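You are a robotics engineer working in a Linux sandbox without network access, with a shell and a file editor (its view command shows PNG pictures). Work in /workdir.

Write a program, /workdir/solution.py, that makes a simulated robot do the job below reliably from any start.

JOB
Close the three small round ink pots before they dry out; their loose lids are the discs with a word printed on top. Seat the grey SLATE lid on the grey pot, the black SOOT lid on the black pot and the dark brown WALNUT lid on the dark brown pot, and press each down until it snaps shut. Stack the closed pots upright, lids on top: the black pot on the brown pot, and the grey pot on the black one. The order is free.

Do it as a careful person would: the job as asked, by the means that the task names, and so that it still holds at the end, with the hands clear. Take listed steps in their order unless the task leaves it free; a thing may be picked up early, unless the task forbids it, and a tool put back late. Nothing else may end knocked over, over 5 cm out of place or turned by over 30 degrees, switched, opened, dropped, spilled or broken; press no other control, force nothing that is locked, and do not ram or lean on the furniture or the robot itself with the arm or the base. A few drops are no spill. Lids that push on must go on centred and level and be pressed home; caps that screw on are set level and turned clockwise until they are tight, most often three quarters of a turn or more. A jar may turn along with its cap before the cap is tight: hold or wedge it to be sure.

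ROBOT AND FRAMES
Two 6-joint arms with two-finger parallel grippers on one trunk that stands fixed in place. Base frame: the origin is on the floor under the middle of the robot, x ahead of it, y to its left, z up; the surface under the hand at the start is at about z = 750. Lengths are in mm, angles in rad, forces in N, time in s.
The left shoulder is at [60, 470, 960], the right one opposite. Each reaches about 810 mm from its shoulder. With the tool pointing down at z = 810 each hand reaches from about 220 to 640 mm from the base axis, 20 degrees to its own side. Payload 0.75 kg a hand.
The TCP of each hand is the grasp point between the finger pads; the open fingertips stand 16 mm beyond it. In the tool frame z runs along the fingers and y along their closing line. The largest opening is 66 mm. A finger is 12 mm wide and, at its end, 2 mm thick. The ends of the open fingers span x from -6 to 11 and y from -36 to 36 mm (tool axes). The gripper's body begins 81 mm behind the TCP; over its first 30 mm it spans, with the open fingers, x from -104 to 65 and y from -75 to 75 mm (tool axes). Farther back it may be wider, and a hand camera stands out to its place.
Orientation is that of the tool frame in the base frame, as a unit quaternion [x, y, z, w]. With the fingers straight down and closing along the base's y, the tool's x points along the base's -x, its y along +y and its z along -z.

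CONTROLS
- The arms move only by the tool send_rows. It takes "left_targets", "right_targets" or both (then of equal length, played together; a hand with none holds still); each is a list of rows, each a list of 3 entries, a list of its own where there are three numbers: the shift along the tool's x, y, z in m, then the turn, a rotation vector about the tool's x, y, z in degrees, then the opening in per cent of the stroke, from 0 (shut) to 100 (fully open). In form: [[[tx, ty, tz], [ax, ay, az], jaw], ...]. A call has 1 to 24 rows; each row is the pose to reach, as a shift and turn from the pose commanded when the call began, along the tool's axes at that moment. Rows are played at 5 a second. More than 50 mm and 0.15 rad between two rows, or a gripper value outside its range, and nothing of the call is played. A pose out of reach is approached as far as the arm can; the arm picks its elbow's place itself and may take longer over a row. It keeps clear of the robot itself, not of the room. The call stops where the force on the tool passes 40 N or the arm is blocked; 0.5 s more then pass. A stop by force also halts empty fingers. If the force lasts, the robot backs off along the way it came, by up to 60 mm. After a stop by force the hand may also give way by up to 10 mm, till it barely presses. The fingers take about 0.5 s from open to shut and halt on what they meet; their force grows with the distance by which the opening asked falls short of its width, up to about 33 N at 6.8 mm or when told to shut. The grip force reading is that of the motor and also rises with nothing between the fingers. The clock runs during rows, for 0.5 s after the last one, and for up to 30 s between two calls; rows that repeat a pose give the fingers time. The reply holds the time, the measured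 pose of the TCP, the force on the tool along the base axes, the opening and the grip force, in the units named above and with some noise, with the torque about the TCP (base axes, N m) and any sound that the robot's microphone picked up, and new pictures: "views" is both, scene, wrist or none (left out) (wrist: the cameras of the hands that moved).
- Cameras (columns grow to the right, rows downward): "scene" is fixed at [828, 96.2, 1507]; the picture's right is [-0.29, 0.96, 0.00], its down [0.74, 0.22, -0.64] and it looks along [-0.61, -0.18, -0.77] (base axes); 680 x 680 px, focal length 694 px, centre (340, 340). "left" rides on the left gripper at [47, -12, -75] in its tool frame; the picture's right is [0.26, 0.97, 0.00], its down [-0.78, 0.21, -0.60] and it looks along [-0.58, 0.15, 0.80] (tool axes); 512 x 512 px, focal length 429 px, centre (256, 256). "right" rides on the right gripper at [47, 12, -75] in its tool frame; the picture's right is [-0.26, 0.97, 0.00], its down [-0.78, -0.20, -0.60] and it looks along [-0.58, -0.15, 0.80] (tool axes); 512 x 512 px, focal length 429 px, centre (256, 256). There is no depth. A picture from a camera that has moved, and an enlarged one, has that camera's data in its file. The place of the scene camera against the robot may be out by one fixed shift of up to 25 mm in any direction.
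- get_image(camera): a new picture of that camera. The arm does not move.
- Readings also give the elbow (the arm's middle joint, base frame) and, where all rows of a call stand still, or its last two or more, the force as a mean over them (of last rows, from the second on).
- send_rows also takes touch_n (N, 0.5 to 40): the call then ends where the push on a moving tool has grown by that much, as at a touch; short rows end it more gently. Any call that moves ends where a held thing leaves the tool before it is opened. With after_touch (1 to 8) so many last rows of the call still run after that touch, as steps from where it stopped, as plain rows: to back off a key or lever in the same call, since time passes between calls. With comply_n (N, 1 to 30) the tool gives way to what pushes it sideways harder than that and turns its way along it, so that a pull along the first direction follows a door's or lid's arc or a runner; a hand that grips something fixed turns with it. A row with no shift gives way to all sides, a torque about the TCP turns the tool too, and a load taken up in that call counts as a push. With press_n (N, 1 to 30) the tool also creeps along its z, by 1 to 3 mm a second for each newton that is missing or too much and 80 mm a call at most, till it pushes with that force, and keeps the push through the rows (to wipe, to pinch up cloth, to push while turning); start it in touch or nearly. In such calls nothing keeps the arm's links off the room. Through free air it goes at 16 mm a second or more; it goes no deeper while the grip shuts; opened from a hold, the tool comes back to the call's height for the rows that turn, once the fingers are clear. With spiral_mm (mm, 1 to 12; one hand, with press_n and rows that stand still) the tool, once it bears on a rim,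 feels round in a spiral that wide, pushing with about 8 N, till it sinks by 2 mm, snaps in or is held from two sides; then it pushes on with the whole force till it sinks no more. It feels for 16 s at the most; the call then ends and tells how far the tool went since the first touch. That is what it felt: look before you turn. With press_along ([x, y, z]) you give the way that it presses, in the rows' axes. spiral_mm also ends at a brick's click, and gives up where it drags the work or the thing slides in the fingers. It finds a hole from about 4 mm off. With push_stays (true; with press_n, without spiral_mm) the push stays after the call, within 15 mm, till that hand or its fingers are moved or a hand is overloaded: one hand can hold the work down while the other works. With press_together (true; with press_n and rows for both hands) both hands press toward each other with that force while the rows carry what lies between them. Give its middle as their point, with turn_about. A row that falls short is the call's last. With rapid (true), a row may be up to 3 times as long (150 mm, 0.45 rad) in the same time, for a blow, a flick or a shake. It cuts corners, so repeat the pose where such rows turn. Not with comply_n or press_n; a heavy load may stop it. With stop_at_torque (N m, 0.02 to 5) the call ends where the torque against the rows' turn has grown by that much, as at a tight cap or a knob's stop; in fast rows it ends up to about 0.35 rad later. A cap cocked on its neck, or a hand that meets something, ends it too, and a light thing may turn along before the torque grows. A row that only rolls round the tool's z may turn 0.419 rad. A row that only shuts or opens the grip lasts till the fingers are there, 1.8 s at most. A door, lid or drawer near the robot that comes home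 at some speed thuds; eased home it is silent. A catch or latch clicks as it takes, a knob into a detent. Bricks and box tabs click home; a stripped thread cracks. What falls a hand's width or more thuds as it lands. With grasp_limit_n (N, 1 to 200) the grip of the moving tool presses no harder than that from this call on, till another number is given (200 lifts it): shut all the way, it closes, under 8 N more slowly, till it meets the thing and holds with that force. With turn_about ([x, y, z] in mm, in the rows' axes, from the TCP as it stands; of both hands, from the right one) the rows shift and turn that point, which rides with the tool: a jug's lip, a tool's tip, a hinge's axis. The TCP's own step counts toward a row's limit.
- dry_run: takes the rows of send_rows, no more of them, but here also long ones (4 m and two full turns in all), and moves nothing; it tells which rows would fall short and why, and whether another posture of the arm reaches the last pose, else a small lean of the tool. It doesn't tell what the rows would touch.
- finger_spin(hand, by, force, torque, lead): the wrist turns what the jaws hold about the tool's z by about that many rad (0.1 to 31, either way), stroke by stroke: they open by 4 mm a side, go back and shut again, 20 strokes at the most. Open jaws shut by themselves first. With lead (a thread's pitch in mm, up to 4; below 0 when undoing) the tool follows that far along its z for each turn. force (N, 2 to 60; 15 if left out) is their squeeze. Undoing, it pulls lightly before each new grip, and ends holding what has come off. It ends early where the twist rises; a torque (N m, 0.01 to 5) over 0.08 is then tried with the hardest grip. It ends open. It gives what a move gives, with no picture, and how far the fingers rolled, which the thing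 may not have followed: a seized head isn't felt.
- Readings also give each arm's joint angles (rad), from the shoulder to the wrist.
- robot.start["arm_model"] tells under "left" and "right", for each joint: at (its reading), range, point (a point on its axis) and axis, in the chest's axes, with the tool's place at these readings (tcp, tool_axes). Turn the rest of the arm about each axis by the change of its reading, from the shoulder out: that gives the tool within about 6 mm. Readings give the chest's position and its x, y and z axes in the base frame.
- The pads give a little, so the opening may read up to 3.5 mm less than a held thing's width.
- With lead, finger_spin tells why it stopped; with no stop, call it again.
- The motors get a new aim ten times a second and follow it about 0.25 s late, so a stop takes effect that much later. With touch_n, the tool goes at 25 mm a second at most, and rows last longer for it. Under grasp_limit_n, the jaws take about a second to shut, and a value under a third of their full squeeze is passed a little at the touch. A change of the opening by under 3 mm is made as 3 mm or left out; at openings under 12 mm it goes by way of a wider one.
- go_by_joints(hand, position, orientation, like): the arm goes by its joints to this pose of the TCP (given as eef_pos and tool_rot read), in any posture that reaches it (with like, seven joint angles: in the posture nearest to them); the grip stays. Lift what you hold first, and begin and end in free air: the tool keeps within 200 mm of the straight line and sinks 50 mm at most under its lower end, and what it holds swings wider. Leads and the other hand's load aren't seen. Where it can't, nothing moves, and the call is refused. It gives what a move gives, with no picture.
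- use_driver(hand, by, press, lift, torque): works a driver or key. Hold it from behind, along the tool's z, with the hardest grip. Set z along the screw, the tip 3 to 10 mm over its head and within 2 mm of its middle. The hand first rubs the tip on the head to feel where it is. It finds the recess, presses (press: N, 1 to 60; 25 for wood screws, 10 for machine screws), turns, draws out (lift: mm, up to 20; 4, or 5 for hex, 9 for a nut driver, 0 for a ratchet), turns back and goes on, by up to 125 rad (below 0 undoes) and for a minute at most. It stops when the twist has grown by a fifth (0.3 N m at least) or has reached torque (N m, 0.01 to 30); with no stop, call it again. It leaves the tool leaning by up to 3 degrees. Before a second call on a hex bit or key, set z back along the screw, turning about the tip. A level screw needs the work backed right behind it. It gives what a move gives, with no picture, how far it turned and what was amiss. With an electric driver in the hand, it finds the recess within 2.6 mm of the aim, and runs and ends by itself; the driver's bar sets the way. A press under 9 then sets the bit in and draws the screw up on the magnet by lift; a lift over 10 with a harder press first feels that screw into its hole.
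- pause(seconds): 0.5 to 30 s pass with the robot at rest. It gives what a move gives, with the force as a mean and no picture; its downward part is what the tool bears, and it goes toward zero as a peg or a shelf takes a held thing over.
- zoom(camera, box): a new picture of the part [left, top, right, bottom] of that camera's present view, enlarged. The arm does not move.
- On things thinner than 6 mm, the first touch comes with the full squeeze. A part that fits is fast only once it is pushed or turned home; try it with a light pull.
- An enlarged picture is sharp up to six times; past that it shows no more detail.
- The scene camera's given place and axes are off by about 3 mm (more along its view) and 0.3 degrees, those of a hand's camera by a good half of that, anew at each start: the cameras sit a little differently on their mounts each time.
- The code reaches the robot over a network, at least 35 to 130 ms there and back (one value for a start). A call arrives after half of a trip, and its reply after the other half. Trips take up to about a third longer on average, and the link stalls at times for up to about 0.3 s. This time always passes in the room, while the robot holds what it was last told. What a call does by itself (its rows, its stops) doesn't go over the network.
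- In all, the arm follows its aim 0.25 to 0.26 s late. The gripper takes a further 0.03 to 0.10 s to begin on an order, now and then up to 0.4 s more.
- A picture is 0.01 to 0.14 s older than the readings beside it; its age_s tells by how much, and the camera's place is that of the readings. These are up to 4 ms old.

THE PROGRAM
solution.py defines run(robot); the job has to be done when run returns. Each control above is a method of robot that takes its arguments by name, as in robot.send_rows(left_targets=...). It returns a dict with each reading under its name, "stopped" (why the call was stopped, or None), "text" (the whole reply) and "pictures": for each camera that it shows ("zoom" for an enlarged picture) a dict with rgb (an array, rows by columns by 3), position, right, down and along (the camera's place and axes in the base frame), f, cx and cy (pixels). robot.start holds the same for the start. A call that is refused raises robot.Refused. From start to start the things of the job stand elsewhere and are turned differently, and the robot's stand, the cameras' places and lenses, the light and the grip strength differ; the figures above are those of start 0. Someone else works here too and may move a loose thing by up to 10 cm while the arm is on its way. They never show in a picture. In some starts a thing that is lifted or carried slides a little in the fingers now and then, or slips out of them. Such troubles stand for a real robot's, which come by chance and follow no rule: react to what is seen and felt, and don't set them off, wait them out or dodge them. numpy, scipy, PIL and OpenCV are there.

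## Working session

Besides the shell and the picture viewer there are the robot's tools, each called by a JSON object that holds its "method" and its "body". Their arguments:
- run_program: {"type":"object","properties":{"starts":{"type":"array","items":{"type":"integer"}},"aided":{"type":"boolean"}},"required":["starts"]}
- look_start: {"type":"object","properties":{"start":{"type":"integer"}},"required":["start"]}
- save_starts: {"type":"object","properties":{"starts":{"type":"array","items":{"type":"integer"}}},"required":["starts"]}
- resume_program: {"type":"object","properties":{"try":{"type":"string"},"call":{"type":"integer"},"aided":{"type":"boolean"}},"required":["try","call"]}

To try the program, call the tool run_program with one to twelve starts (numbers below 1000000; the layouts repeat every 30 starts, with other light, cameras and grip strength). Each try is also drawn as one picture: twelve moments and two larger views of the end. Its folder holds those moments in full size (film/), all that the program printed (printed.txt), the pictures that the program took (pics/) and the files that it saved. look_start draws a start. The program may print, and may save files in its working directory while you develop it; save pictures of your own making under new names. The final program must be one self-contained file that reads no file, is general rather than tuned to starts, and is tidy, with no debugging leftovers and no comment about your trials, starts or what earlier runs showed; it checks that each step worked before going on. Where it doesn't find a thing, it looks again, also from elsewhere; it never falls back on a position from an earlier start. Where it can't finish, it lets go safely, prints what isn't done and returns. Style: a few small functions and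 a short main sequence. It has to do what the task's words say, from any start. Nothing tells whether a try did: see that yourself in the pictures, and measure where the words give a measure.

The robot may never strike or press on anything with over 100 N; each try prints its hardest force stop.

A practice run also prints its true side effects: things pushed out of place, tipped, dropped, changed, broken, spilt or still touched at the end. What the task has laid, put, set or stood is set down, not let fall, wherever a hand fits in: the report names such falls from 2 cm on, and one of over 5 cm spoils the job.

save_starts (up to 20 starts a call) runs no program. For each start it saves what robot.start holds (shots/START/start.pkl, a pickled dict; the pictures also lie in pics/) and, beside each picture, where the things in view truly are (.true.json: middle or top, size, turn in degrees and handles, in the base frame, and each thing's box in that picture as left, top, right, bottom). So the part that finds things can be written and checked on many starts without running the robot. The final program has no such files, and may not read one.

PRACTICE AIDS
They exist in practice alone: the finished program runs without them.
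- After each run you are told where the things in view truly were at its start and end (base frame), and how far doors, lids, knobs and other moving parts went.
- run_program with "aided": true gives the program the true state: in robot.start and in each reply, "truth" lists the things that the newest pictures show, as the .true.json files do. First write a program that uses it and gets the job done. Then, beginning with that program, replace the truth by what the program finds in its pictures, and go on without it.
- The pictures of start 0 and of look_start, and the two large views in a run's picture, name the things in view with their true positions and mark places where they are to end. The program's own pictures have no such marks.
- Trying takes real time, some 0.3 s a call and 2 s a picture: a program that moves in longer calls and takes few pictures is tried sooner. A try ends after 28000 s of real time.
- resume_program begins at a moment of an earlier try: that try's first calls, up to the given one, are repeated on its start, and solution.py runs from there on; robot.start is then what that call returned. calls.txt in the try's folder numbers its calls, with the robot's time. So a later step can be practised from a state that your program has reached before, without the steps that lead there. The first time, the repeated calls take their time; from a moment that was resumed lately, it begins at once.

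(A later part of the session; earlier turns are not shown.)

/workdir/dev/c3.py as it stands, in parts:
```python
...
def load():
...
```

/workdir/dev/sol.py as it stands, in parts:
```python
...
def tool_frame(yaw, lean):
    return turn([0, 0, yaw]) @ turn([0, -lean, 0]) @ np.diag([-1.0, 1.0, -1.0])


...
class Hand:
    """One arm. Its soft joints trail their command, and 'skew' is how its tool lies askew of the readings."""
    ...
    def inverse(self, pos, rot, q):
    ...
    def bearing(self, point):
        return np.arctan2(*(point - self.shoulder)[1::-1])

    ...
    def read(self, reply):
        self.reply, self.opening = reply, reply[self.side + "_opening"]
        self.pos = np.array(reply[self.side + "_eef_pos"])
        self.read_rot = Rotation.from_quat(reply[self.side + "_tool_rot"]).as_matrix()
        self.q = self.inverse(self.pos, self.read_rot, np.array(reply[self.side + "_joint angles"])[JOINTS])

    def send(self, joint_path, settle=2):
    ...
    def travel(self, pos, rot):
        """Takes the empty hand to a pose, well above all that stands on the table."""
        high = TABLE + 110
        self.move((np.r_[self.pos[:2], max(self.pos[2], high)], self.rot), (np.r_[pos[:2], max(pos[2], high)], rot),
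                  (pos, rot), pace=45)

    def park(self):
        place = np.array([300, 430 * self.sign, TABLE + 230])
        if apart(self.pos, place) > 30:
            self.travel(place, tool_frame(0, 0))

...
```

```bash
cd /workdir; sed -n 1,150p runs/011_start5/log.txt | cut -c1-230
```

```text
   0.0 #0 =====TRANSFER walnut lid walnut pot
   0.0 #0 FIND walnut lid walnut pot
   2.9 #1   move right [ 300. -430.  980.] err [-0.4 -0.1  3.3] q5 1.29 F [12.  3.  2.] open 65.90
   2.9 #1 SCAN left [450. 140. 750.] 330.00
   5.1 #2   move left [ 281.9  143.6 1096. ] err [0.8 1.8 3.6] q5 1.73 F [-0.  1. -9.] open 65.90
   5.1 #4    id [366. 119. 750.] ['walnut lid'] [367.8 119.  745.1] [ 0.3 -3.9] merit 1.42 ([360.0, 90.0], [750.0, 757.0], 0)
   5.1 #5    id [472.5 167.  750. ] ['walnut pot'] [473.  168.3 746.7] [ 0.5 -4. ] merit 0.48 ([464.0, 140.0], [750.0, 766.0], 0)
   5.1 #6    id [355.5 -11.5 750. ] ['soot lid'] [365.6 -19.9 733.9] [ 0.3 -4.5] merit 1.51 ([360.0, -50.0], [750.0, 757.0], 0)
   5.1 #7    id [435.   18.5 750. ] ['soot pot'] [439.3  16.  733.4] [-0.  -4.3] merit 0.49 ([432.0, -13.0], [750.0, 768.0], 0)
   5.1 #7  posture left cost 0.00 lean -0.00 swing [0. 0.] rho [488. 528.]
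   5.1 #7  posture right cost 26.02 lean 43.54 swing [50.  0.] rho [643. 740.]
   5.1 #7 INSPECT left walnut lid
   5.1 #7 SCAN left [369.6  93.5 748.4] 130.00
  15.7 #8   move left [317.8 131.8 896. ] err [-0.5  0.5  0.2] q5 1.17 F [ 1. -2.  5.] open 65.90
  15.7 #10    id [357.6  96.5 750. ] ['walnut lid'] [359.4  94.1 747.6] [ 2.3 -0.6] merit 1.44 ([360.0, 90.0], [750.0, 757.0], 0)
  15.7 #11    id [426.6 -10.  750. ] ['soot pot'] [429.1 -13.3 744.3] [ 2.3 -0.1] merit 0.49 ([432.0, -13.0], [750.0, 768.0], 0)
  15.7 #11 INSPECT left walnut pot
  15.7 #11 SCAN left [474.8 142.9 747. ] 130.00
  21.2 #12   move left [416.  169.3 896. ] err [-1.   2.4 -3.7] q5 1.27 F [-14.  11.  -0.] open 65.90
  21.2 #14    id [467.3 142.9 750. ] ['walnut pot'] [467.3 142.4 748.7] [ 0.4 -0.2] merit 0.46 ([464.0, 140.0], [750.0, 766.0], 0)
  21.2 #14  posture left cost 0.00 lean -0.00 swing [0. 0.] rho [485. 524.]
  21.2 #14 HOVER left walnut pot
  25.2 #15   move left [470.7 140.  800.8] err [-2.3 -0.8 -1.9] q5 1.23 F [ 3. -2.  5.] open 65.90
  25.2 #16    fit sight h16 [467.3 143.8 748.6] d [ 0.5  0.4 -0.6] tilt [0.1 0.1] score 0.45
  25.2 #16 PICK left walnut lid
  25.2 #16 HOVER left walnut lid
  28.4 #17   move left [367.2  90.9 796.6] err [ 2.1 -1.7 -0.6] q5 1.11 F [ 3. -2.  5.] open 56.00
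  28.4 #18    fit sight h7 [364.7  95.2 749. ] d [ 0.8  0.5 -0.7] tilt [ 0.3 -0.2] score 0.60
  30.0 #19   move left [366.8  92.8 778. ] err [-0.3  0.5  0.6] q5 1.06 F [ 1. -4.  5.] open 56.00
  30.0 #20    fit sight h7 [364.1  95.  749.3] d [-0.8 -0.1  0.4] tilt [0.3 0.2] score 0.65
  31.5 #21   move left [366.1  92.8 769.3] err [-0.5  0.5 -0.3] q5 1.05 F [ 1. -3.  5.] open 56.00
  31.5 #22    fit sight h7 [364.1  95.1 749.2] d [-0.1  0.  -0.2] tilt [-0. -0.] score 0.70
  33.1 #23   move left [366.   92.8 766.2] err [ 4.5 -5.3  3.6] q5 1.04 F [-12.  14.   4.] open 56.00
  33.1 #24    fit sight h7 [364.1  95.1 749. ] d [ 0.  -0.  -0.1] tilt [ 0.1 -0.1] score 0.65
  34.6 #25   move left [366.1  92.7 766. ] err [-1.3  2.   0.1] q5 1.06 F [ 4. -7. -4.] open 56.00
  34.6 #26    fit sight h7 [364.2  95.  749.2] d [ 0.  -0.1  0.2] tilt [-0.1  0.1] score 0.69
  36.1 #27   move left [366.1  92.7 766.2] err [-1.2  1.4 -0.4] q5 1.05 F [  9. -10.  -1.] open 56.00
  36.1 #28    fit sight h7 [363.8  95.3 749.1] d [-0.4  0.3 -0.1] tilt [ 0. -0.] score 0.70
  38.0 #29   grip 0 42.60 32.80
  39.7 #30   move left [365.8  93.2 797.4] err [-2.3  2.5 -5.7] q5 1.11 F [-2.  0. -8.] open 42.60
  39.7 #31    fit check_load h7 [362.   97.7 775. ] d [-0.5  0.7  0. ] tilt [ 0.1 -0.3] score 0.71
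  39.7 #31    load [ 2.3  0.1 16.7] [ 0.5 -0.2] open 42.60
  39.7 #31 PUT_ON left walnut lid walnut pot [467.4 143.9 748.6]
  39.7 #31 SIGHT_UNDER left walnut lid walnut pot [467.4 143.9 748.6]
  39.7 #31 CARRY left walnut lid [471.1 140.9 773.2]
  42.5 #32   move left [472.9 139.4 789.9] err [-2.5  0.3 -3.6] q5 1.23 F [-13.  10.   4.] open 42.60 ([466.0, 137.0], [770.0, 778.0], 0) ([464.0, 140.0], [750.0, 766.0], 0)
  42.5 #33    fit check_load h7 [468.3 141.3 769.8] d [-0.1  0.   0.1] tilt [ 0.5 -0.2] score 0.77
  42.5 #33    load [ 2.4  0.  16.6] [ 0.3 -0.2] open 42.60
  42.5 #33    fit sight_under h16 [467.  143.9 748.3] d [-0.4 -0.  -0.3] tilt [-0. -0.] score 0.54
  44.2 #34   move left [468.9 142.4 785.4] err [ 2.  -1.7 -0.8] q5 1.19 F [ 19. -15.  -6.] open 42.60 ([466.0, 138.0], [769.0, 777.0], 1) ([464.0, 140.0], [750.0, 766.0], 0)
  45.4 #35   move left [468.9 142.4 783.4] err [-0.3  0.3 -0.9] q5 1.18 F [ 19. -16.  -6.] open 42.60 ([464.0, 140.0], [767.0, 774.0], 1) ([464.0, 140.0], [750.0, 766.0], 0)
  45.4 #36    fit check_load h7 [466.7 144.2 765.9] d [ 0. -0. -0.] tilt [-0.3 -0.1] score 0.73
  45.4 #36    load [ 2.4  0.  16.6] [ 0.1 -0.4] open 42.60
  47.3 #37   move left [468.9 142.5 775.4] err [ 0.9 -2.7  5.3] q5 1.18 F [-16.  13.   5.] open 42.60 ([466.0, 137.0], [765.0, 773.0], 1) ([465.0, 139.0], [750.0, 766.0], 0)
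  48.6 #38   press 6 [466.3 141.4 760.6] F [-4.  4.  8.] ([464.0, 138.0], [760.0, 770.0], 3) ([464.0, 138.0], [750.0, 766.0], 0)
  49.8 #39 TEXT ['heard: snap'] None
  49.8 #39   press 10 [465.8 141.7 759.8] F [-1.  3. 15.] ([463.0, 138.0], [760.0, 769.0], 2) ([463.0, 138.0], [750.0, 766.0], 0)
  51.0 #40   press 0 [465.8 141.2 759.9] F [-10.   9.   3.] ([463.0, 137.0], [760.0, 769.0], 2) ([463.0, 137.0], [750.0, 766.0], 1)
  52.7 #41   grip 56.00 55.70 0.00
  54.1 #42   move left [467.9 139.4 821.5] err [-0.1 -1.3 -0.8] q5 1.27 F [-2.  1. -9.] open 55.70 ([463.0, 137.0], [761.0, 768.0], 0) ([463.0, 137.0], [750.0, 766.0], 0)
  54.1 #42 INSPECT left walnut lid
  54.1 #42 SCAN left [467.4 143.9 748.6] 130.00
  56.0 #43   move left [408.8 170.8 896. ] err [ 2.9 -2.2  3.3] q5 1.27 F [ 15. -12.  -2.] open 55.70
  56.0 #45    id [468.9 139.4 750. ] ['walnut pot', 'walnut lid'] [467.9 139.7 750.3] [-0.  -0.3] merit 1.38 ([463.0, 137.0], [761.0, 768.0], 0)
  56.0 #45 =====TRANSFER soot lid soot pot
  56.0 #45 FIND soot lid soot pot
  56.0 #45  posture left cost 0.44 lean 11.46 swing [0. 0.] rho [601. 612.]
  56.0 #45  posture right cost 0.16 lean 6.88 swing [0. 0.] rho [524. 590.]
  60.6 #46   move left [300. 430. 980.] err [-1.3  2.7 -0.5] q5 1.34 F [12. -3.  1.] open 55.70
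  60.6 #46 INSPECT right soot lid
  60.6 #46 SCAN right [367.5 -45.9 747.2] 130.00
  63.9 #47   move right [320.1 -83.2 896. ] err [ 0.2 -3.6 -0.3] q5 1.21 F [-11. -16.  -2.] open 65.90
  63.9 #49    id [354.  -51.9 750. ] ['soot lid'] [355.2 -51.9 750.1] [2.7 0.1] merit 1.52 ([360.0, -50.0], [750.0, 757.0], 0)
  63.9 #50    id [427.5 -12.9 750. ] ['soot pot'] [427.6 -13.3 745.9] [ 2.  -0.3] merit 0.56 ([432.0, -13.0], [750.0, 768.0], 0)
  63.9 #50 INSPECT right soot pot
  63.9 #50 SCAN right [433.6 -13.5 750.2] 130.00
  68.3 #51   move right [384.2 -48.  896. ] err [-1.2  3.7 -3.3] q5 1.42 F [-16. -20.  -4.] open 65.90
  68.3 #53    id [433.6 -13.5 750. ] ['soot pot'] [433.5 -13.6 750.5] [ 0.1 -0.4] merit 0.51 ([432.0, -13.0], [750.0, 768.0], 0)
  68.3 #53  posture right cost 0.09 lean 4.58 swing [0. 0.] rho [515. 589.]
  68.3 #53 HOVER right soot pot
  71.9 #54   move right [433.5 -15.  804.9] err [-0.2  1.1  1.4] q5 1.29 F [5. 7. 5.] open 65.90
  71.9 #55    fit sight h18 [433.4 -15.3 750.7] d [-0.4 -0.7  0.3] tilt [-0.2  0.2] score 0.49
  71.9 #55 PICK right soot lid
  71.9 #55 HOVER right soot lid
  74.7 #56   move right [360.8 -52.5 799.1] err [-1.5  0.6  2.2] q5 0.99 F [3. 4. 6.] open 56.00
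  74.7 #57    fit sight h7 [361.3 -52.  751.8] d [0.2 0.1 0.2] tilt [0.2 0.5] score 0.66
  76.2 #58   move right [362.  -50.8 781.3] err [-1.  -0.7 -2. ] q5 0.98 F [-12. -15.   4.] open 56.00
  76.2 #59    fit sight h7 [361.3 -52.  751.2] d [-0.1 -0.4 -0.6] tilt [-0.5 -0.1] score 0.60
  77.8 #60   move right [362.1 -50.6 771.8] err [1.8 0.3 0.8] q5 0.95 F [4. 3. 5.] open 56.00
  77.8 #61    fit sight h7 [361.5 -52.1 751.2] d [ 0.4 -0.   0. ] tilt [-0.3 -0.1] score 0.61
  79.4 #62   move right [362.5 -50.5 768.8] err [-0.  -0.9 -0.4] q5 0.93 F [2. 1. 7.] open 56.00
  79.4 #63    fit sight h7 [361.2 -52.  751.1] d [-0.2  0.1 -0.1] tilt [-0.1 -0.1] score 0.61
  81.3 #64   grip 0 42.60 32.90
  82.9 #65   move right [363.  -51.9 800.4] err [-3.6 -3.5 -9.1] q5 1.00 F [-3. -2. -8.] open 42.60
  82.9 #66    fit check_load h7 [358.5 -56.9 774.5] d [ 0.  -0.   0.4] tilt [0.8 1.7] score 0.77
  82.9 #66    load [ 2.7 -0.  16.7] [-5.   0.1] open 42.60
  82.9 #66 PUT_ON right soot lid soot pot [433.2 -15.1 750.7]
  82.9 #66 SIGHT_UNDER right soot lid soot pot [433.2 -15.1 750.7]
  82.9 #66 CARRY right soot lid [432.4 -16.1 777.7]
  85.5 #67   move right [433.2 -15.2 794.6] err [ 0.4 -2.8 -5.1] q5 1.25 F [-20. -24.   2.] open 42.60 ([432.0, -17.0], [771.0, 778.0], 0) ([432.0, -13.0], [750.0, 768.0], 0)
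  85.5 #68    fit check_load h7 [432.7 -19.1 772.6] d [-0.  0. -0.] tilt [0.2 0.9] score 0.73
  85.5 #68    load [ 2.7  0.  16.7] [-5.1  0.2] open 42.60
  85.5 #68    fit sight_under h18 [433.2 -15.1 750.7] d [-0. -0.  0.] tilt [-0. -0.] score 0.58
  87.2 #69   move right [434.  -14.2 790.6] err [1.  3.3 4.5] q5 1.25 F [-16. -22.   3.] open 42.60 ([433.0, -10.0], [776.0, 784.0], 1) ([432.0, -13.0], [750.0, 768.0], 0)
  88.7 #70   move right [434.  -14.2 788.6] err [0.1 2.5 0.2] q5 1.23 F [-20. -22.   2.] open 42.60 ([432.0, -10.0], [770.0, 778.0], 1) ([432.0, -13.0], [750.0, 768.0], 0)
  89.9 #71   move right [434.  -14.2 788.1] err [-0.2  0.9  0.3] q5 1.24 F [15. 21. -5.] open 42.60 ([432.0, -12.0], [769.0, 777.0], 1) ([432.0, -13.0], [750.0, 768.0], 0)
  91.1 #72   move right [434.  -14.2 787.6] err [ 0.8 -0.8 -0.5] q5 1.23 F [18. 22. -4.] open 42.60 ([433.0, -14.0], [769.0, 776.0], 1) ([432.0, -13.0], [750.0, 768.0], 0)
  92.4 #73   move right [434.  -14.2 787.6] err [-0.4  0.5 -0.1] q5 1.23 F [14. 16. -4.] open 42.60 ([432.0, -12.0], [769.0, 777.0], 1) ([432.0, -13.0], [750.0, 768.0], 0)
  92.4 #74    fit check_load h7 [432.7 -14.6 770.7] d [-0.  -0.   0.1] tilt [ 0.  -0.1] score 0.76
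  92.4 #74    load [ 2.8  0.  16.7] [-5.1  0.2] open 42.60
  94.3 #75   move right [434.1 -14.2 780.5] err [-1.3 -0.1  2. ] q5 1.22 F [-12. -14.   6.] open 42.60 ([431.0, -13.0], [764.0, 772.0], 1) ([431.0, -13.0], [750.0, 768.0], 0)
  95.5 #76   press 6 [431.9 -16.5 765.2] F [-10. -11.  10.] ([431.0, -14.0], [764.0, 771.0], 0) ([431.0, -14.0], [750.0, 768.0], 0)
  96.7 #77 TEXT ['heard: snap'] None
  96.7 #77   press 10 [431.4 -18.5 764.2] F [-11. -12.  13.] ([430.0, -16.0], [763.0, 770.0], 0) ([430.0, -16.0], [750.0, 768.0], 0)
  98.0 #78   press 0 [431.9 -19.2 764.8] F [-13. -15.   2.] ([431.0, -17.0], [763.0, 770.0], 1) ([431.0, -17.0], [750.0, 768.0], 1)
 100.0 #79   grip 56.00 55.70 0.20
 101.6 #80   move right [432.7 -18.5 826.5] err [-0.1 -0.8 -4.7] q5 1.35 F [ 4.  4. -7.] open 55.70 ([431.0, -18.0], [763.0, 770.0], 0) ([431.0, -18.0], [750.0, 768.0], 0)
 101.6 #80 INSPECT right soot lid
 101.6 #80 SCAN right [433.2 -15.1 750.7] 130.00
 103.4 #81   move right [383.8 -49.5 896. ] err [ 0.3 -1.3  1.8] q5 1.41 F [18. 21.  0.] open 55.70
 103.4 #83    id [433.2 -18.1 750. ] ['soot pot', 'soot lid'] [432.2 -19.5 751.6] [0.2 0.4] merit 1.44 ([431.0, -18.0], [763.0, 770.0], 0)
 103.4 #83 =====TRANSFER slate lid slate pot
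 103.4 #83 FIND slate lid slate pot
 108.0 #84   move right [ 300. -430.  980.] err [1.  1.  2.8] q5 1.30 F [12.  3.  2.] open 55.70
 108.0 #84 SCAN left [450. 140. 750.] 330.00
 110.8 #85   move left [ 281.9  143.6 1096. ] err [-3.7  2.4  2.5] q5 1.83 F [ -9.  14. -10.] open 55.70
 110.8 #87    id [495.  144.5 750. ] ['walnut pot', 'walnut lid'] [488.7 145.6 760.7] [-2.1 -0.7] merit 1.34 ([463.0, 137.0], [761.0, 768.0], 0)
 115.8 #88   move left [300. 430. 980.] err [ 2.  -1.1  1.3] q5 1.32 F [11. -3.  3.] open 55.70
 115.8 #88 SCAN right [ 450. -140.  750.] 330.00
 118.6 #89   move right [ 292.6 -138.7 1096. ] err [-4.6 -2.4 -0.2] q5 1.74 F [-10. -15. -12.] open 55.70
 118.6 #91    id [ 420. -320.  750.] none
 118.6 #92    id [ 363.  -198.5  750. ] ['slate lid'] [ 362.1 -199.2  752. ] [0.5 0.5] merit 1.38 ([360.0, -190.0], [750.0, 757.0], 0)
 118.6 #93    id [ 747.  -252.5  750. ] none
 118.6 #94    id [ 487.5 -176.   750. ] ['slate pot'] [ 495.2 -180.2  748.6] [0.3 0.8] merit 0.46 ([492.0, -174.0], [750.0, 764.0], 0)
 118.6 #95    id [654.  -87.5 750. ] none
 118.6 #95  posture left cost 164.13 lean 43.54 swing [0. 0.] rho [732. 780.]
 118.6 #95  posture right cost 0.00 lean -0.00 swing [0. 0.] rho [410. 527.]
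 118.6 #95 INSPECT right slate lid
 118.6 #95 SCAN right [ 364.5 -195.2  751.8] 130.00
 127.2 #96   move right [ 310.4 -221.9  896. ] err [1.7 1.6 2.2] q5 1.07 F [2. 2. 7.] open 55.70
 127.2 #98    id [ 361.5 -189.2  750. ] ['slate lid'] [ 361.5 -189.1  752.1] [ 0.3 -0.6] merit 1.40 ([360.0, -190.0], [750.0, 757.0], 0)
 127.2 #98 INSPECT right slate pot
 127.2 #98 SCAN right [ 497.6 -176.2  749.6] 130.00
 130.3 #99   move right [ 440.3 -194.9  896. ] err [-1.6  0.7  0. ] q5 1.25 F [-15. -10.  -2.] open 55.70
 130.3 #101    id [ 493.1 -174.7  750. ] ['slate pot'] [ 494.7 -174.1  750.4] [-0.4 -0.1] merit 0.46 ([492.0, -174.0], [750.0, 764.0], 0)
 130.3 #101  posture right cost 0.00 lean -0.00 swing [0. 0.] rho [411. 525.]
 130.3 #101 HOVER right slate pot
 133.7 #102   move right [ 496.2 -172.7  800. ] err [-2.6  0.  -5.4] q5 1.17 F [6. 5. 4.] open 55.70
 133.7 #103    fit sight h14 [ 493.1 -175.3  749.9] d [ 0.9  0.6 -0. ] tilt [-0.6 -0.3] score 0.45
 133.7 #103 PICK right slate lid
```

```bash
cd /workdir; cat > dev/d1.py <<'E'
import pickle, numpy as np, sys
np.set_printoptions(precision=1, suppress=True, linewidth=220)
JL=pickle.load(open(sys.argv[1]+'/joints.pkl','rb'))
a,b=int(sys.argv[2]),int(sys.argv[3])
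for r in JL:
    if len(r['path'])==0 or not a<=r['call']<=b: continue
    p=r['path']
    lag0=(r['c0']-r['q0'])*1e3; lag=(p[-1]-r['q'])*1e3; mv=(r['q']-r['q0'])*1e3
    print('#%3d %s %-8s n%2d'%(r['call'],r['side'][0],r['ctx'][-2][:8] if len(r['ctx'])>1 else '',len(p)),' | '.join('%7.1f %5.1f(%5.1f)'%(mv[j],lag[j],r['lead'][j]*1e3) for j in range(6)))
E
python3 dev/d1.py runs/011_start5 0 120
```

```text
#  1 r find     n 8  -435.3   6.3( -2.0) |  -662.6  -9.9(-24.0) |   647.1   6.5(  7.0) |     9.4 -10.4(  0.0) |    -9.7   4.1(  4.0) |  -433.8   7.1( -2.0)
#  2 l scan     n 5    71.0   5.4(  2.0) |  -138.5 -19.4(-24.0) |  -165.3  -0.9( -7.0) |    -0.2   1.7(  0.0) |   288.1  -2.5(  4.0) |  -185.9  -1.7( -2.0)
#  8 l scan     n 8   -18.3  -3.1( -2.0) |   221.0  13.4( 12.0) |   378.9   5.4(  7.0) |   -73.3  -1.3( -3.0) |  -565.3  -5.2( -4.0) |  -611.9  -5.7( -1.7)
# 12 l scan     n 5  -239.3   2.1( -3.1) |   142.6  16.2( 13.4) |  -220.0 -18.7( -0.9) |    41.0  -3.6(  3.0) |   102.7  11.9( -2.5) |   -55.1   8.5( -5.7)
# 15 l hover    n 5   -19.3   0.3(  2.1) |   345.3  17.8( 16.2) |  -295.3  -4.3(  5.4) |    -1.5  -7.0( -1.3) |   -44.2   2.9( -5.2) |   -17.9   0.8(  2.0)
# 17 l hover    n 7   211.6   4.8(  5.4) |  -110.4   6.4( 17.8) |   225.9  15.0( -4.3) |    -9.6  -2.6( -7.0) |  -112.4  -8.4(  2.9) |    -1.3   5.4(  0.8)
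# 19 l pick     n 1    -2.9   0.2(  0.3) |    18.2   9.8(  6.4) |    32.3  10.8( 15.0) |     4.9  -2.6( -3.6) |   -48.8  -7.2( -8.4) |     1.0   7.0(  5.4)
# 21 l pick     n 1    -0.0  -1.1(  0.2) |    18.5  10.2(  9.8) |     1.5  12.8( 15.0) |     3.8   0.3( -2.6) |   -17.3  -7.4( -7.2) |     0.4   6.0(  8.5)
# 23 l pick     n 1    -1.3  -0.7( -1.1) |     9.3   7.2( 10.2) |   -22.7   2.7(-18.7) |     2.1   0.7(  0.3) |    -5.4  -8.9( -7.4) |     0.1   4.0(  6.0)
# 25 l pick     n 1    -0.3  -0.8( -1.1) |     0.5 -20.8(-19.4) |    15.5  13.2( 10.8) |     1.1   0.9(  0.7) |    17.1  -2.9( 11.9) |     0.9   0.2(  4.0)
# 27 l pick     n 1     0.2  -1.2( -1.1) |    -2.2 -22.0(-20.8) |     5.2  13.4( 13.2) |     0.9   0.9(  0.9) |   -10.1 -17.1( -8.9) |    -0.1  -4.0(  0.2)
# 30 l pick     n 3    -0.1  -0.6( -1.1) |   -52.3 -31.1(-22.0) |    -0.2  -2.7(  2.7) |     2.8  -1.7(  0.9) |    64.9  -2.8( -2.9) |    -5.7   3.8(  0.2)
# 32 l carry    n 7  -211.4  -2.0( -0.7) |   153.4   5.3(  7.2) |  -281.1   3.7( 13.4) |    -2.0  -6.4( -2.6) |   120.7  -9.6(-16.0) |     3.3   4.6(  7.0)
# 34 l put_on   n 1    -0.7  -0.7( -0.7) |   -10.0 -37.1(-31.1) |    25.3  12.9(  3.7) |    -4.3  -6.6( -6.4) |   -31.0  -6.2( -9.6) |    -0.2   6.8(  7.0)
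# 35 l put_on   n 1     0.3  -1.0( -0.7) |    -5.4 -33.2(-36.0) |    18.7   4.0( 12.9) |    -1.4  -5.2( -6.4) |   -10.5   0.3( -9.6) |     2.5   4.5(  7.0)
# 37 l put_on   n 3    -1.8  -0.8( -0.7) |     8.0  12.4(  5.3) |    -9.7   3.2( -2.7) |    13.1  -7.3(  0.9) |    -5.2 -10.5( -6.2) |   -15.3   6.2( -4.0)
# 38 l put_on   n 1     0.1  -0.1( -0.0) |     8.1  15.8( 12.0) |    -2.9  16.8(  7.0) |     3.7  -0.0(  1.4) |     4.1  -7.3( -1.4) |    -1.4   1.4(  0.0)
# 39 l put_on   n 1    -2.2   2.2( -0.0) |    -2.1  33.9( 12.0) |     7.0  11.3(  7.0) |     5.9  -0.8(  1.9) |    -7.0   0.8( -2.8) |    -4.6   4.6(  0.0)
# 40 l put_on   n 1    -0.3   0.3( -0.0) |     1.8  -1.8( -0.0) |    -4.0   4.0( -0.0) |     2.9  -2.9( -0.0) |     3.3  -3.3( -0.0) |     1.1  -1.1( -0.0)
# 42 l put_on   n 2     0.8  -0.8( -0.0) |   -70.3 -34.7(-33.2) |   -23.3  -2.6( -2.7) |     3.5  -3.3( -0.0) |    90.4   1.8( -2.8) |    -0.8   0.2( -0.0)
# 43 l scan     n 4    37.1   7.4(  4.8) |  -328.4 -32.2(-34.7) |   312.1  12.3(  4.0) |   -28.2 -11.3( -6.6) |     2.3  -1.1( -6.2) |    47.9  13.3(  4.6)
# 46 l transfer n 9  -545.6  10.7( -2.0) |  -783.8 -18.5(-32.2) |   728.1  -1.0( 12.3) |     5.2 -14.7(-11.3) |    66.7  13.6(  1.8) |   128.7  11.6( -4.0)
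# 47 r scan     n10   822.5   1.8(  2.0) |   808.8  18.3( 12.0) |  -704.5 -18.6( -7.0) |   -22.7   9.2( -3.0) |   -86.4   5.2(  4.1) |  -104.1  -9.2(  7.1)
# 51 r scan     n 4   -66.7  -3.0(  6.3) |   274.6   5.1( 18.3) |  -468.9  -5.6(-18.6) |    37.5  12.0(  3.0) |   213.5   4.3(  5.2) |   -45.7  -2.9( -9.2)
# 54 r hover    n 5   -42.5  -3.2( -3.0) |   273.2   4.6(  5.1) |  -224.8  12.2(  6.5) |    20.9   8.2( 12.0) |  -133.5  -8.0( -4.0) |   -33.0  -2.6( -2.9)
# 56 r hover    n 6    65.0  -0.6(  1.8) |  -289.4  12.2(  4.6) |   581.9   5.9( 12.2) |    -1.2   6.1(  8.2) |  -293.9  -5.2( -8.0) |    -4.9  -9.0( -2.6)
# 58 r pick     n 1    -1.5  -3.0( -3.2) |    54.9   8.8( 12.2) |   -22.7  -6.6( -5.6) |    -1.6   6.0(  9.0) |   -13.3  -6.4( -5.2) |    -3.3 -10.4( -9.0)
# 60 r pick     n 1    -0.0   2.0( -0.6) |    11.3   9.2(  8.8) |     4.4   8.2(  5.9) |    -8.9   5.4(  6.0) |   -31.8  -4.1( -6.4) |     2.3   3.2(  2.0)
# 62 r pick     n 1     0.9   4.1(  2.0) |     2.9  10.9(  9.2) |    10.8   2.9(  8.2) |     0.3   1.7(  5.4) |   -13.8   0.1( -4.1) |    -0.6   6.6(  3.2)
# 65 r pick     n 3     1.5  -0.9(  2.0) |   -44.5 -27.5(-12.0) |    -2.6 -10.6( -6.6) |    -1.0  10.1(  6.1) |    69.6  -0.6(  4.3) |   -11.8  -3.6(-10.4)
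# 67 r carry    n 6   -67.8  -1.2( -3.0) |   279.8   0.7( 10.9) |  -544.0   6.4(  2.9) |     8.3   7.4(  1.7) |   247.3  -5.8(  0.1) |    15.4   1.9(  6.6)
# 69 r put_on   n 1     3.3   1.9(  4.1) |     4.1  -2.6(  0.7) |   -26.3  11.0(-10.6) |     8.2   9.8( 10.1) |     1.0 -16.8( -5.8) |    -3.1  -6.7( -3.6)
# 70 r put_on   n 2    -0.4  -3.1( -1.2) |     1.6  -1.3(  0.7) |    18.6  10.5(  6.4) |     2.4   7.4( 10.1) |   -20.9 -10.1(-16.0) |    -4.6  -5.4( -6.7)
# 71 r put_on   n 1    -1.9  -3.0( -3.1) |     1.5 -30.2(-27.5) |    -1.9  16.9( 10.5) |     1.5   3.3(  7.4) |     8.6  -4.3( -0.6) |     0.6   2.6(  1.9)
# 72 r put_on   n 1    -1.0  -2.0( -3.1) |    -1.1 -31.0(-30.2) |     6.4  17.1( 16.9) |    -6.7   5.9(  3.3) |    -4.8 -10.0(-10.1) |     5.2  -2.7(  1.9)
# 73 r put_on   n 1     1.7   1.2(  1.9) |    -1.0 -31.0(-31.0) |     0.7  16.4( 16.9) |     3.9   8.4(  9.8) |    -1.3  -8.8(-10.1) |    -5.8  -4.2( -5.4)
# 75 r put_on   n 3     0.1   1.4(  1.9) |     4.4   7.1(  0.0) |     8.6   9.5( 16.9) |     1.2   6.7(  9.8) |   -11.0 -10.4(-10.0) |    -5.3   1.0( -5.4)
# 76 r put_on   n 1     1.7  -1.7( -0.0) |     2.0  23.3( 12.0) |    -2.8  17.8(  7.0) |    -8.9   1.3( -2.9) |     6.6  -2.7(  1.7) |     2.0  -2.0(  0.0)
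# 77 r put_on   n 1     1.6  -1.6( -0.0) |     3.4  30.8( 12.0) |    -3.9  24.1(  7.0) |    -9.1  -0.3( -3.0) |    10.9  -5.0(  2.6) |     0.9  -0.9(  0.0)
# 78 r put_on   n 1    -0.1   0.1( -0.0) |     0.0  -0.0( -0.0) |    -2.3   2.3( -0.0) |    -3.8   3.8( -0.0) |     3.9  -3.9( -0.0) |    -1.6   1.6( -0.0)
# 80 r put_on   n 2    -0.6   0.6( -0.0) |   -47.5 -42.5(-31.0) |   -44.5  11.9(  5.0) |    -0.9   0.4( -0.0) |   100.9  -8.6( -4.3) |     1.4   3.2(  2.6)
# 81 r scan     n 4    25.9   2.9(  1.2) |  -286.2 -28.5(-36.0) |   282.8   9.7( 17.1) |    16.3   9.1(  8.4) |    56.6  -7.0(-10.0) |    39.7   4.9(  3.2)
# 84 r find     n11  -771.8   4.1( -3.0) | -1043.4 -10.2(-28.5) |  1130.8   3.5(  9.7) |    16.4  -7.9(  5.9) |  -109.8   7.7( -8.0) |   100.8  10.1( -4.2)
# 85 l scan     n 9   797.9   2.5(  7.4) |   488.6  12.2(  5.3) |  -953.6  -4.1( -2.6) |    35.2   1.8(  0.9) |   490.7  -0.9( 13.6) |   542.7   1.5( 13.3)
# 88 l find     n 9  -763.7   9.5( 10.0) |  -495.4 -16.4(-18.5) |   953.2   2.0( -1.0) |   -62.2 -17.4(-14.7) |  -509.1   5.7( -1.1) |  -499.4  12.0( 10.0)
# 89 r scan     n 9   816.0  -3.5(  2.9) |   502.2  12.6(  0.0) |  -933.8 -12.8(  5.0) |    -9.3  10.4(  9.1) |   443.2   6.9(  7.7) |   580.0  -1.0(  4.9)
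# 96 r scan     n 7  -172.4  -0.6(  4.1) |   -14.4  14.1( 12.6) |   702.7  10.3(  3.5) |   -23.7   2.0( -7.9) |  -665.9  -7.6( -7.0) |  -657.8  -3.9( 10.0)
# 99 r scan     n 5  -159.7  -1.0( -0.6) |   344.0  17.8( 14.1) |  -523.3 -19.1(-12.8) |    25.1   3.6( 10.4) |   182.3  10.8(  6.9) |   -27.5   2.2( -1.0)
#102 r hover    n 5   -22.3  -4.1( -1.0) |   336.9  11.9( 17.8) |  -249.1   1.9( 10.3) |   -10.6   4.8(  3.6) |   -85.9   0.3( -7.6) |   -31.7  -3.0( -3.9)
#104 r hover    n 7   139.8  -0.5( -3.5) |  -335.5  11.6( 11.9) |   617.7   9.3(  1.9) |     2.3   7.7(  4.8) |  -305.6  -1.2(  0.3) |    -3.4 -12.3( -3.0)
#106 r pick     n 1    -2.9  -2.1( -4.1) |    48.5   8.7( 11.6) |     4.3  13.0(  9.3) |    13.8   6.1(  7.7) |   -26.0 -10.2( -1.2) |   -22.3 -10.7(-12.3)
#108 r pick     n 1     0.4   1.9( -0.5) |    19.2   9.1(  8.7) |     0.9   8.5(  9.3) |     3.8   3.9(  7.7) |   -27.3  -5.0(-10.2) |     5.8  -2.7(  2.2)
#110 r pick     n 1     4.1   3.1(  1.9) |    10.2   7.4(  9.1) |   -24.6   3.7(-19.0) |   -11.3   2.3(  2.0) |    -2.0  -7.9(-10.2) |    -1.2   1.4( -2.7)
#112 r pick     n 1     1.2   0.2(  1.9) |     0.4   8.9(  7.4) |    17.8  11.7( 13.0) |     3.8   6.3(  6.1) |    19.0   2.3( 10.8) |     3.0  -5.6( -2.7)
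#114 r pick     n 1     1.4   0.4(  1.9) |    -2.3 -11.9(-12.0) |     6.8   9.5( 11.7) |    -3.9   4.0(  2.3) |    -7.7 -12.7( -5.0) |     8.4 -10.9( -2.7)
#116 r pick     n 1    -3.6  -0.6( -2.1) |    -0.3 -13.8(-12.0) |     1.5   9.4(  9.5) |     7.6   1.8(  6.3) |    -9.3 -16.6(-12.7) |    -7.2 -13.4(-10.7)
#119 r pick     n 3    -0.4  -0.1( -2.1) |   -59.8 -21.6(-13.8) |    -1.6 -11.4(  3.7) |    -6.7   2.6(  4.0) |    83.4  12.3(  2.3) |    11.0   3.9(  1.4)
```

```bash
cd /workdir; cat dev/exp2.py | head -60; ls runs/005_start2 runs/004_start2 | head -40; cat dev/kin.py | head -40
```

```text
from arm import *
import pickle
def record(h,D,kind,pic,**k):
    D.append(dict(kind=kind,pic=pic,side=h.side,pos=h.pos,rot=h.read_rot,eye=h.eye,optics=h.optics,opening=h.opening,**k))
def over(h,c,height,yaw=None):
    d=c[:2]-h.pivots[0][:2]; R=tool_frame(np.arctan2(d[1],d[0]) if yaw is None else yaw,0)
    tip=np.array([0,0,TIP]); ray=R@(tip-h.eye)
    h.move((c+ray*height/ray[2]-R@tip,R),pace=45)
def main(robot):
    T={t['name']:t for t in robot.start['truth']}
    H={s:Hand(robot,s) for s in ('left','right')}; D=[]
    park=lambda h:h.move((np.array([300.,430*h.sign,980]),tool_frame(0,0)),pace=45)
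    try:
        for s,h in H.items():
            h.find_fingers(robot.start['pictures'][s])
        park(H['right'])
        for s,h in H.items():
            over(h,np.array([450.,140*h.sign,750]),330,-.26*h.sign)
            r=robot.get_image(camera=s); p=r['pictures'][s]; record(h,D,'far',p)
            for t in r.get('truth',[]): T.setdefault(t['name'],t)
            v=h.view(p)
            for votes,at in round_spots(v,21.5,750,760,(220,-480+330*(s=='left')),(440,630))[:7]:
                h.close_up(at+[0,0,8],40); record(h,D,'farzoom',h.picture,at=at,votes=votes)
            for n in (['walnut ink pot','walnut ink pot lid','soot ink pot'] if s=='left' else ['soot ink pot lid','soot ink pot','slate ink pot','slate ink pot lid']):
                if n not in T: continue
                c=np.r_[T[n]['centre'][:2],750.]; over(h,c,130)
                r=robot.get_image(camera=s); p=r['pictures'][s]; record(h,D,'near',p,name=n)
                sp=round_spots(h.view(p),21.5,750,760,c[:2]-35,(70,70))
                at=sp[0][1] if sp else c
                h.close_up(at+[0,0,8]); record(h,D,'nearzoom',h.picture,name=n,at=at)
            if s=='left': park(h)
    finally:
        open('log.txt','w').write('\n'.join(LOG)); pickle.dump((T,D),open('data.pkl','wb'))
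runs/004_start2:
calls.txt
film
film.png
log.pkl
pics
printed.txt
solution.py

runs/005_start2:
calls.txt
data.pkl
film
film.png
log.txt
looks.png
pics
printed.txt
solution.py
import numpy as np
from scipy.spatial.transform import Rotation as Rot
np.set_printoptions(precision=2, suppress=True, linewidth=170)
J6=[0,1,3,4,5,6]
class Kin:
    def __init__(s,start,h):
        m=start['arm_model'][h]
        s.q0=np.array(m['at'])[J6]; s.pt=np.array(m['point'])[J6]+[0,0,960]; s.ax=np.array(m['axis'])[J6]
        s.ax/=np.linalg.norm(s.ax,axis=1)[:,None]
        s.p0=np.array(m['tcp'])+[0,0,960]; s.R0=Rot.from_matrix(np.array(m['tool_axes']).T).as_matrix()
    def fk(s,q):
        R=np.eye(3);t=np.zeros(3);A=[];P=[]
        for a,p,d in zip(s.ax,s.pt,q-s.q0):
            A.append(R@a);P.append(R@p+t)
            r=Rot.from_rotvec(a*d).as_matrix(); t=t+R@(p-r@p); R=R@r
        p=R@s.p0+t; A=np.array(A)
        return p,R@s.R0,np.vstack([np.cross(A,p-np.array(P)).T,A.T])
    def ik(s,p,R,q):
        q=q.copy()
        for i in range(30):
            p1,R1,J=s.fk(q); e=np.r_[p-p1,Rot.from_matrix(R@R1.T).as_rotvec()]
            dq=np.linalg.solve(J,e); q+=dq/max(1,np.abs(dq).max()/0.3)
            if np.abs(dq).max()<1e-7: break
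        return q
```

```bash
cd /workdir; sed -n 150,330p runs/011_start5/log.txt | cut -c1-200 | tail -95
```

```text
 201.4 #162   move left [466.2 139.6 791.7] err [ 0.7 -0.   0.8] q5 0.89 F [-14.  11.   4.] open 42.60 ([464.0, 137.0], [781.0, 788.0], 1) ([464.0, 137.0], [761.0, 768.0], 0)
 202.6 #163   press 4 [466.1 140.2 764.8] F [ 7. -2.  9.] ([464.0, 137.0], [781.0, 788.0], 0) ([463.0, 137.0], [761.0, 768.0], 0)
 203.9 #164   press 0 [466.  139.8 764.7] F [ 8. -7.  3.] ([464.0, 137.0], [781.0, 788.0], 0) ([463.0, 137.0], [761.0, 768.0], 0)
 205.3 #165   grip 56.00 55.70 0.20
 206.8 #166   move left [465.8 139.9 836.9] err [-0.2 -0.9  2.4] q5 0.99 F [-1.  1. -9.] open 55.70 ([463.0, 137.0], [781.0, 788.0], 0) ([463.0, 137.0], [761.0, 768.0], 0)
 206.8 #166 INSPECT left soot lid
 206.8 #166 SCAN left [466.2 139.8 748.1] 130.00
 208.6 #167   move left [407.8 167.1 896. ] err [ 0.2 -0.8  1. ] q5 1.29 F [ 15. -11.  -4.] open 55.70
 208.6 #169    id [469.2 138.3 750. ] ['walnut pot', 'walnut lid', 'soot pot', 'soot lid'] [467.8 139.  751.5] [0.7 0.3] merit 1.28 ([463.0, 137.0], [781.0, 788.0], 0)
 208.6 #169 =====TRANSFER slate lid soot lid
 208.6 #169 FIND slate lid soot lid
 208.6 #169  posture left cost 150.70 lean 43.54 swing [ 0. 80.] rho [778. 526.]
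 208.6 #169  posture right cost 19.07 lean 43.54 swing [80.  0.] rho [524. 734.]
 213.0 #170   move left [300. 430. 980.] err [0.1 1.  1.9] q5 1.36 F [12. -3.  0.] open 55.70
 213.0 #170 SCAN right [362.7   2.4 750. ] 130.00
 216.2 #171   move right [317.6 -37.5 896. ] err [ 0.4 -5.5  0.2] q5 1.34 F [ -9. -16.   0.] open 55.70
 216.2 #172 INSPECT right slate lid
 216.2 #172 SCAN right [ 494.  -175.6  751.2] 130.00
 219.0 #173   move right [ 436.8 -194.6  896. ] err [-1.9  0.8 -5.6] q5 1.26 F [12. 11. -2.] open 55.70
 219.0 #175    id [ 500.  -174.1  750. ] ['slate pot', 'slate lid'] [ 493.8 -175.7  751.2] [ 0. -0.] merit 1.34 ([492.0, -175.0], [759.0, 766.0], 0)
 219.0 #175  posture right cost 0.00 lean -0.00 swing [0. 0.] rho [524. 561.]
 219.0 #175 PICK right slate lid
 219.0 #175 HOVER right slate lid
 222.1 #176   move right [ 496.4 -174.1  803.3] err [-1.8  1.4 -3.1] q5 1.18 F [5. 2. 5.] open 55.70
 222.1 #177    fit sight h16 [ 493.3 -176.4  750.7] d [ 0.9  0.8 -0.6] tilt [ 0.1 -0.1] score 0.55
 223.7 #178   move right [ 495.9 -174.9  784.7] err [-1.4  2.3  0.9] q5 1.15 F [5. 4. 5.] open 55.70
 223.7 #179    fit sight h16 [ 492.9 -176.5  750.9] d [-0.5  0.   0.2] tilt [-0.1  0.3] score 0.62
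 225.2 #180   move right [ 495.3 -174.6  775.9] err [-0.  -1.  -1.2] q5 1.13 F [5. 3. 4.] open 55.70
 225.2 #181    fit sight h16 [ 492.6 -176.4  750.7] d [-0.3 -0.1 -0.2] tilt [-0.   0.1] score 0.67
 227.2 #182   grip 0 40.70 33.50
 228.8 #183   move right [ 495.5 -176.3  806.2] err [ 1.6  2.1 -0.9] q5 1.19 F [ 1.  0. -8.] open 40.70
 228.8 #184    fit check_load h16 [ 495.5 -175.6  781.5] d [0.5 0.  0.3] tilt [-1.1  0.6] score 0.79
 228.8 #184    load [ 2.2 -0.3 23.7] [0.3 1. ] open 40.70
 228.8 #184 SET_DOWN right slate lid [362.7   2.4 750.7]
 228.8 #184 CARRY right slate lid [362.7   2.4 762.7]
 232.7 #185   move right [364.1   4.3 786.4] err [ 0.3 -1.6 -2.5] q5 1.31 F [3. 5. 5.] open 40.70
 232.7 #186    fit check_load h16 [363.1   0.6 760.1] d [-0. -0. -0.] tilt [-0.3  0.4] score 0.60
 232.7 #186    load [ 2.3 -0.2 23.8] [0.3 1. ] open 40.70
 234.7 #187   move right [364.1   4.3 773.5] err [0.7 1.2 2.2] q5 1.30 F [-2. -3.  6.] open 40.70
 235.9 #188   press 4 [363.8   3.6 751.6] F [-4. -2. 12.] ([363.0, 6.0], [759.0, 766.0], 1) ([463.0, 137.0], [781.0, 788.0], 0)
 237.1 #189   press 0 [364.1   3.5 751.9] F [-10. -12.   3.] ([363.0, 5.0], [759.0, 767.0], 1) ([463.0, 137.0], [781.0, 788.0], 0)
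 239.2 #190   grip 56.00 55.70 0.00
 240.6 #191   move right [365.6   5.7 821.1] err [ 1.5 -0.9 -2.8] q5 1.39 F [-3. -4. -8.] open 55.70
 240.6 #191 =====TRANSFER slate lid soot lid
 240.6 #191 FIND slate lid soot lid
 240.6 #191  posture left cost 0.00 lean -0.00 swing [0. 0.] rho [557. 526.]
 240.6 #191  posture right cost 17.63 lean 43.54 swing [80.  0.] rho [563. 734.]
 244.4 #192   move right [ 300. -430.  980.] err [3.2 2.8 4.8] q5 1.30 F [13.  4.  2.] open 55.70
 244.4 #192 INSPECT left slate lid
 244.4 #192 SCAN left [363.8   3.6 751.6] 130.00
 247.9 #193   move left [316.5  47.5 896. ] err [ 2.6  2.2 -0.1] q5 1.38 F [-10.  18.  -3.] open 55.70
 247.9 #195    id [374.3   6.6 750. ] ['slate pot', 'slate lid'] [371.8   8.2 751.1] [-1.   0.2] merit 1.38 ([363.0, 5.0], [759.0, 766.0], 0)
 247.9 #195 INSPECT left soot lid
 247.9 #195 SCAN left [469.5 139.7 752. ] 130.00
 251.3 #196   move left [411.  166.8 896. ] err [-1.5 -0.3 -3.9] q5 1.29 F [ 15. -13.  -2.] open 55.70
 251.3 #198    id [468.  139.7 750. ] ['walnut pot', 'walnut lid', 'soot pot', 'soot lid'] [466.9 139.5 750.6] [ 1.8 -0.3] merit 1.23 ([463.0, 137.0], [781.0, 788.0], 0)
 251.3 #198  posture left cost 0.00 lean -0.00 swing [0. 0.] rho [555. 528.]
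 251.3 #198 HOVER left soot lid
 254.0 #199   move left [473.7 137.  826.2] err [ 1.9  3.3 -2.3] q5 1.35 F [-5.  4.  3.] open 55.70
 254.0 #200    fit sight h38 [468.9 139.6 749.3] d [ 2.  -0.8 -3.3] tilt [-1.7  2.3] score 0.58
 254.0 #200 PICK left slate lid
 254.0 #200 HOVER left slate lid
 256.9 #201   move left [370.9   6.3 802. ] err [ 0.5 -0.5  0.6] q5 1.32 F [ 2. -2.  4.] open 55.70
 256.9 #202    fit sight h16 [368.4  12.4 748.7] d [ 0.6 -0.9 -1.3] tilt [-0.2 -1.7] score 0.58
 258.4 #203   move left [369.8   8.3 782.6] err [ 2.2 -4.3  4.4] q5 1.32 F [-11.  18.   4.] open 55.70
 258.4 #204    fit sight h16 [368.1  11.  748.6] d [-0.   0.3 -0. ] tilt [-0.2 -0.3] score 0.62
 260.0 #205   move left [369.6   8.4 773.5] err [ 1.5 -1.3  1.2] q5 1.30 F [ 3. -4.  4.] open 55.70
 260.0 #206    fit sight h16 [367.9  11.  748.7] d [-0.   0.1  0.1] tilt [-0.1 -0. ] score 0.68
 261.5 #207   move left [369.6   8.5 770.7] err [-0.1  0.   0.8] q5 1.29 F [ 3. -4.  5.] open 55.70
 261.5 #208    fit sight h16 [367.6  10.8 749. ] d [-0.3 -0.1  0.4] tilt [0. 0.] score 0.68
 263.4 #209   grip 0 40.70 32.90
 265.0 #210   move left [369.4   8.5 803. ] err [-1.8  3.2 -7.3] q5 1.37 F [-0.  0. -8.] open 40.70
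 265.0 #211    fit check_load h16 [366.   14.5 773.4] d [ 0.2 -0.2  0.1] tilt [ 0.1 -1.2] score 0.71
 265.0 #211    load [ 2.7  0.1 22.4] [ 0.2 -0.3] open 40.70
 265.0 #211 PUT_ON left slate lid soot lid [466.6 142.6 749.6]
 265.0 #211 SIGHT_UNDER left slate lid soot lid [466.6 142.6 749.6]
 265.0 #211 CARRY left slate lid [466.  143.  796.2]
 268.4 #212   move left [468.2 141.3 818.5] err [-2.6 -0.9  0.4] q5 1.23 F [ 17. -14.  -4.] open 40.70 ([461.0, 138.0], [806.0, 815.0], 2) ([463.0, 137.0], [781.0, 788.0], 0)
 268.4 #213    fit check_load h16 [463.2 142.2 796.6] d [-0.2  0.   0.1] tilt [0.4 0.1] score 0.77
 268.4 #213    load [ 2.9  0.1 22.3] [-0. -0.] open 40.70
 268.4 #213    fit sight_under h38 [466.  142.4 749.8] d [-0.6 -0.2  0.2] tilt [ 0.1 -0. ] score 0.34
 270.0 #214   move left [468.2 140.6 814.7] err [-2.4  0.  -0.4] q5 1.22 F [-13.   9.   2.] open 40.70 ([461.0, 138.0], [802.0, 811.0], 2) ([463.0, 137.0], [781.0, 788.0], 0)
 271.2 #215   move left [468.2 140.6 812.7] err [-0.6 -0.5 -0.7] q5 1.21 F [-13.   9.   2.] open 40.70 ([463.0, 138.0], [799.0, 808.0], 2) ([463.0, 137.0], [781.0, 788.0], 0)
 271.2 #216    fit check_load h16 [465.4 141.9 789.7] d [ 0.  0. -0.] tilt [-0.1  0.1] score 0.77
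 271.2 #216    load [ 2.9  0.1 22.3] [-0.  -0.1] open 40.70
 272.9 #217   move left [468.3 140.6 808.7] err [ 0.  -0.5  0.3] q5 1.20 F [-16.  11.   4.] open 40.70 ([464.0, 138.0], [796.0, 805.0], 2) ([464.0, 137.0], [781.0, 788.0], 1)
 274.1 #218 TEXT ['heard: pop'] None
 274.1 #218   press 4 [466.  142.4 785.8] F [-0.  1.  9.] ([463.0, 138.0], [795.0, 804.0], 2) ([464.0, 137.0], [780.0, 788.0], 2)
 275.4 #219 TEXT ['heard: snap'] None
 275.4 #219   press 0 [466.2 140.7 787.6] F [ 3. -2.  3.] ([464.0, 137.0], [797.0, 806.0], 2) ([463.0, 136.0], [780.0, 787.0], 0)
 276.8 #220   grip 56.00 55.70 0.00
 278.2 #221   move left [468.4 139.1 854.6] err [ 0.9 -1.7 -1.4] q5 1.32 F [-1.  1. -7.] open 55.70 ([464.0, 137.0], [796.0, 803.0], 0) ([463.0, 136.0], [780.0, 787.0], 0)
 278.2 #221 INSPECT left slate lid
 278.2 #221 SCAN left [466.6 142.6 749.6] 130.00
 280.1 #222   move left [408.1 169.6 896. ] err [1.  0.8 5.4] q5 1.26 F [ 15. -12.  -1.] open 55.70
```

```bash
cd /workdir; cat > dev/exp3.py <<'E'
import numpy as np, pickle, sol
def main(robot):
    D=[]
    H={s:sol.Hand(robot,s) for s in ('left','right')}
    H['right'].park(); h=H['left']
    def rec(tag):
        r=h.reply
        D.append(dict(tag=tag,cmd=h.inverse(*h.command,h.q),q=h.q,raw=np.array(r['left_joint angles']),pos=r['left_eef_pos'],quat=r['left_tool_rot'],F=r['left_ft_force']))
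    p=np.array([450.,130,860]); h.travel(p,sol.tool_frame(h.bearing(p),0)); rec('start')
    for i in range(5): h.read(robot.pause(seconds=1)); rec('pause')
    for j in (1,2,4,0,3):
        c=h.inverse(*h.command,h.q)
        for d in [10,20,30,40,45,50,45,40,30,20,10,0,-10,-20,-30,-40,-50,-45,-40,-30,-20,-10,0]:
            q=c.copy(); q[j]+=d*1e-3; h.send([q]); rec(j)
    pickle.dump(D,open('d.pkl','wb'))
E
cat > solution.py <<'E'
import sys
sys.path.insert(0,'/workdir/dev')
import exp3
def run(robot):
    exp3.main(robot)
E
```

```text
(no output)
```

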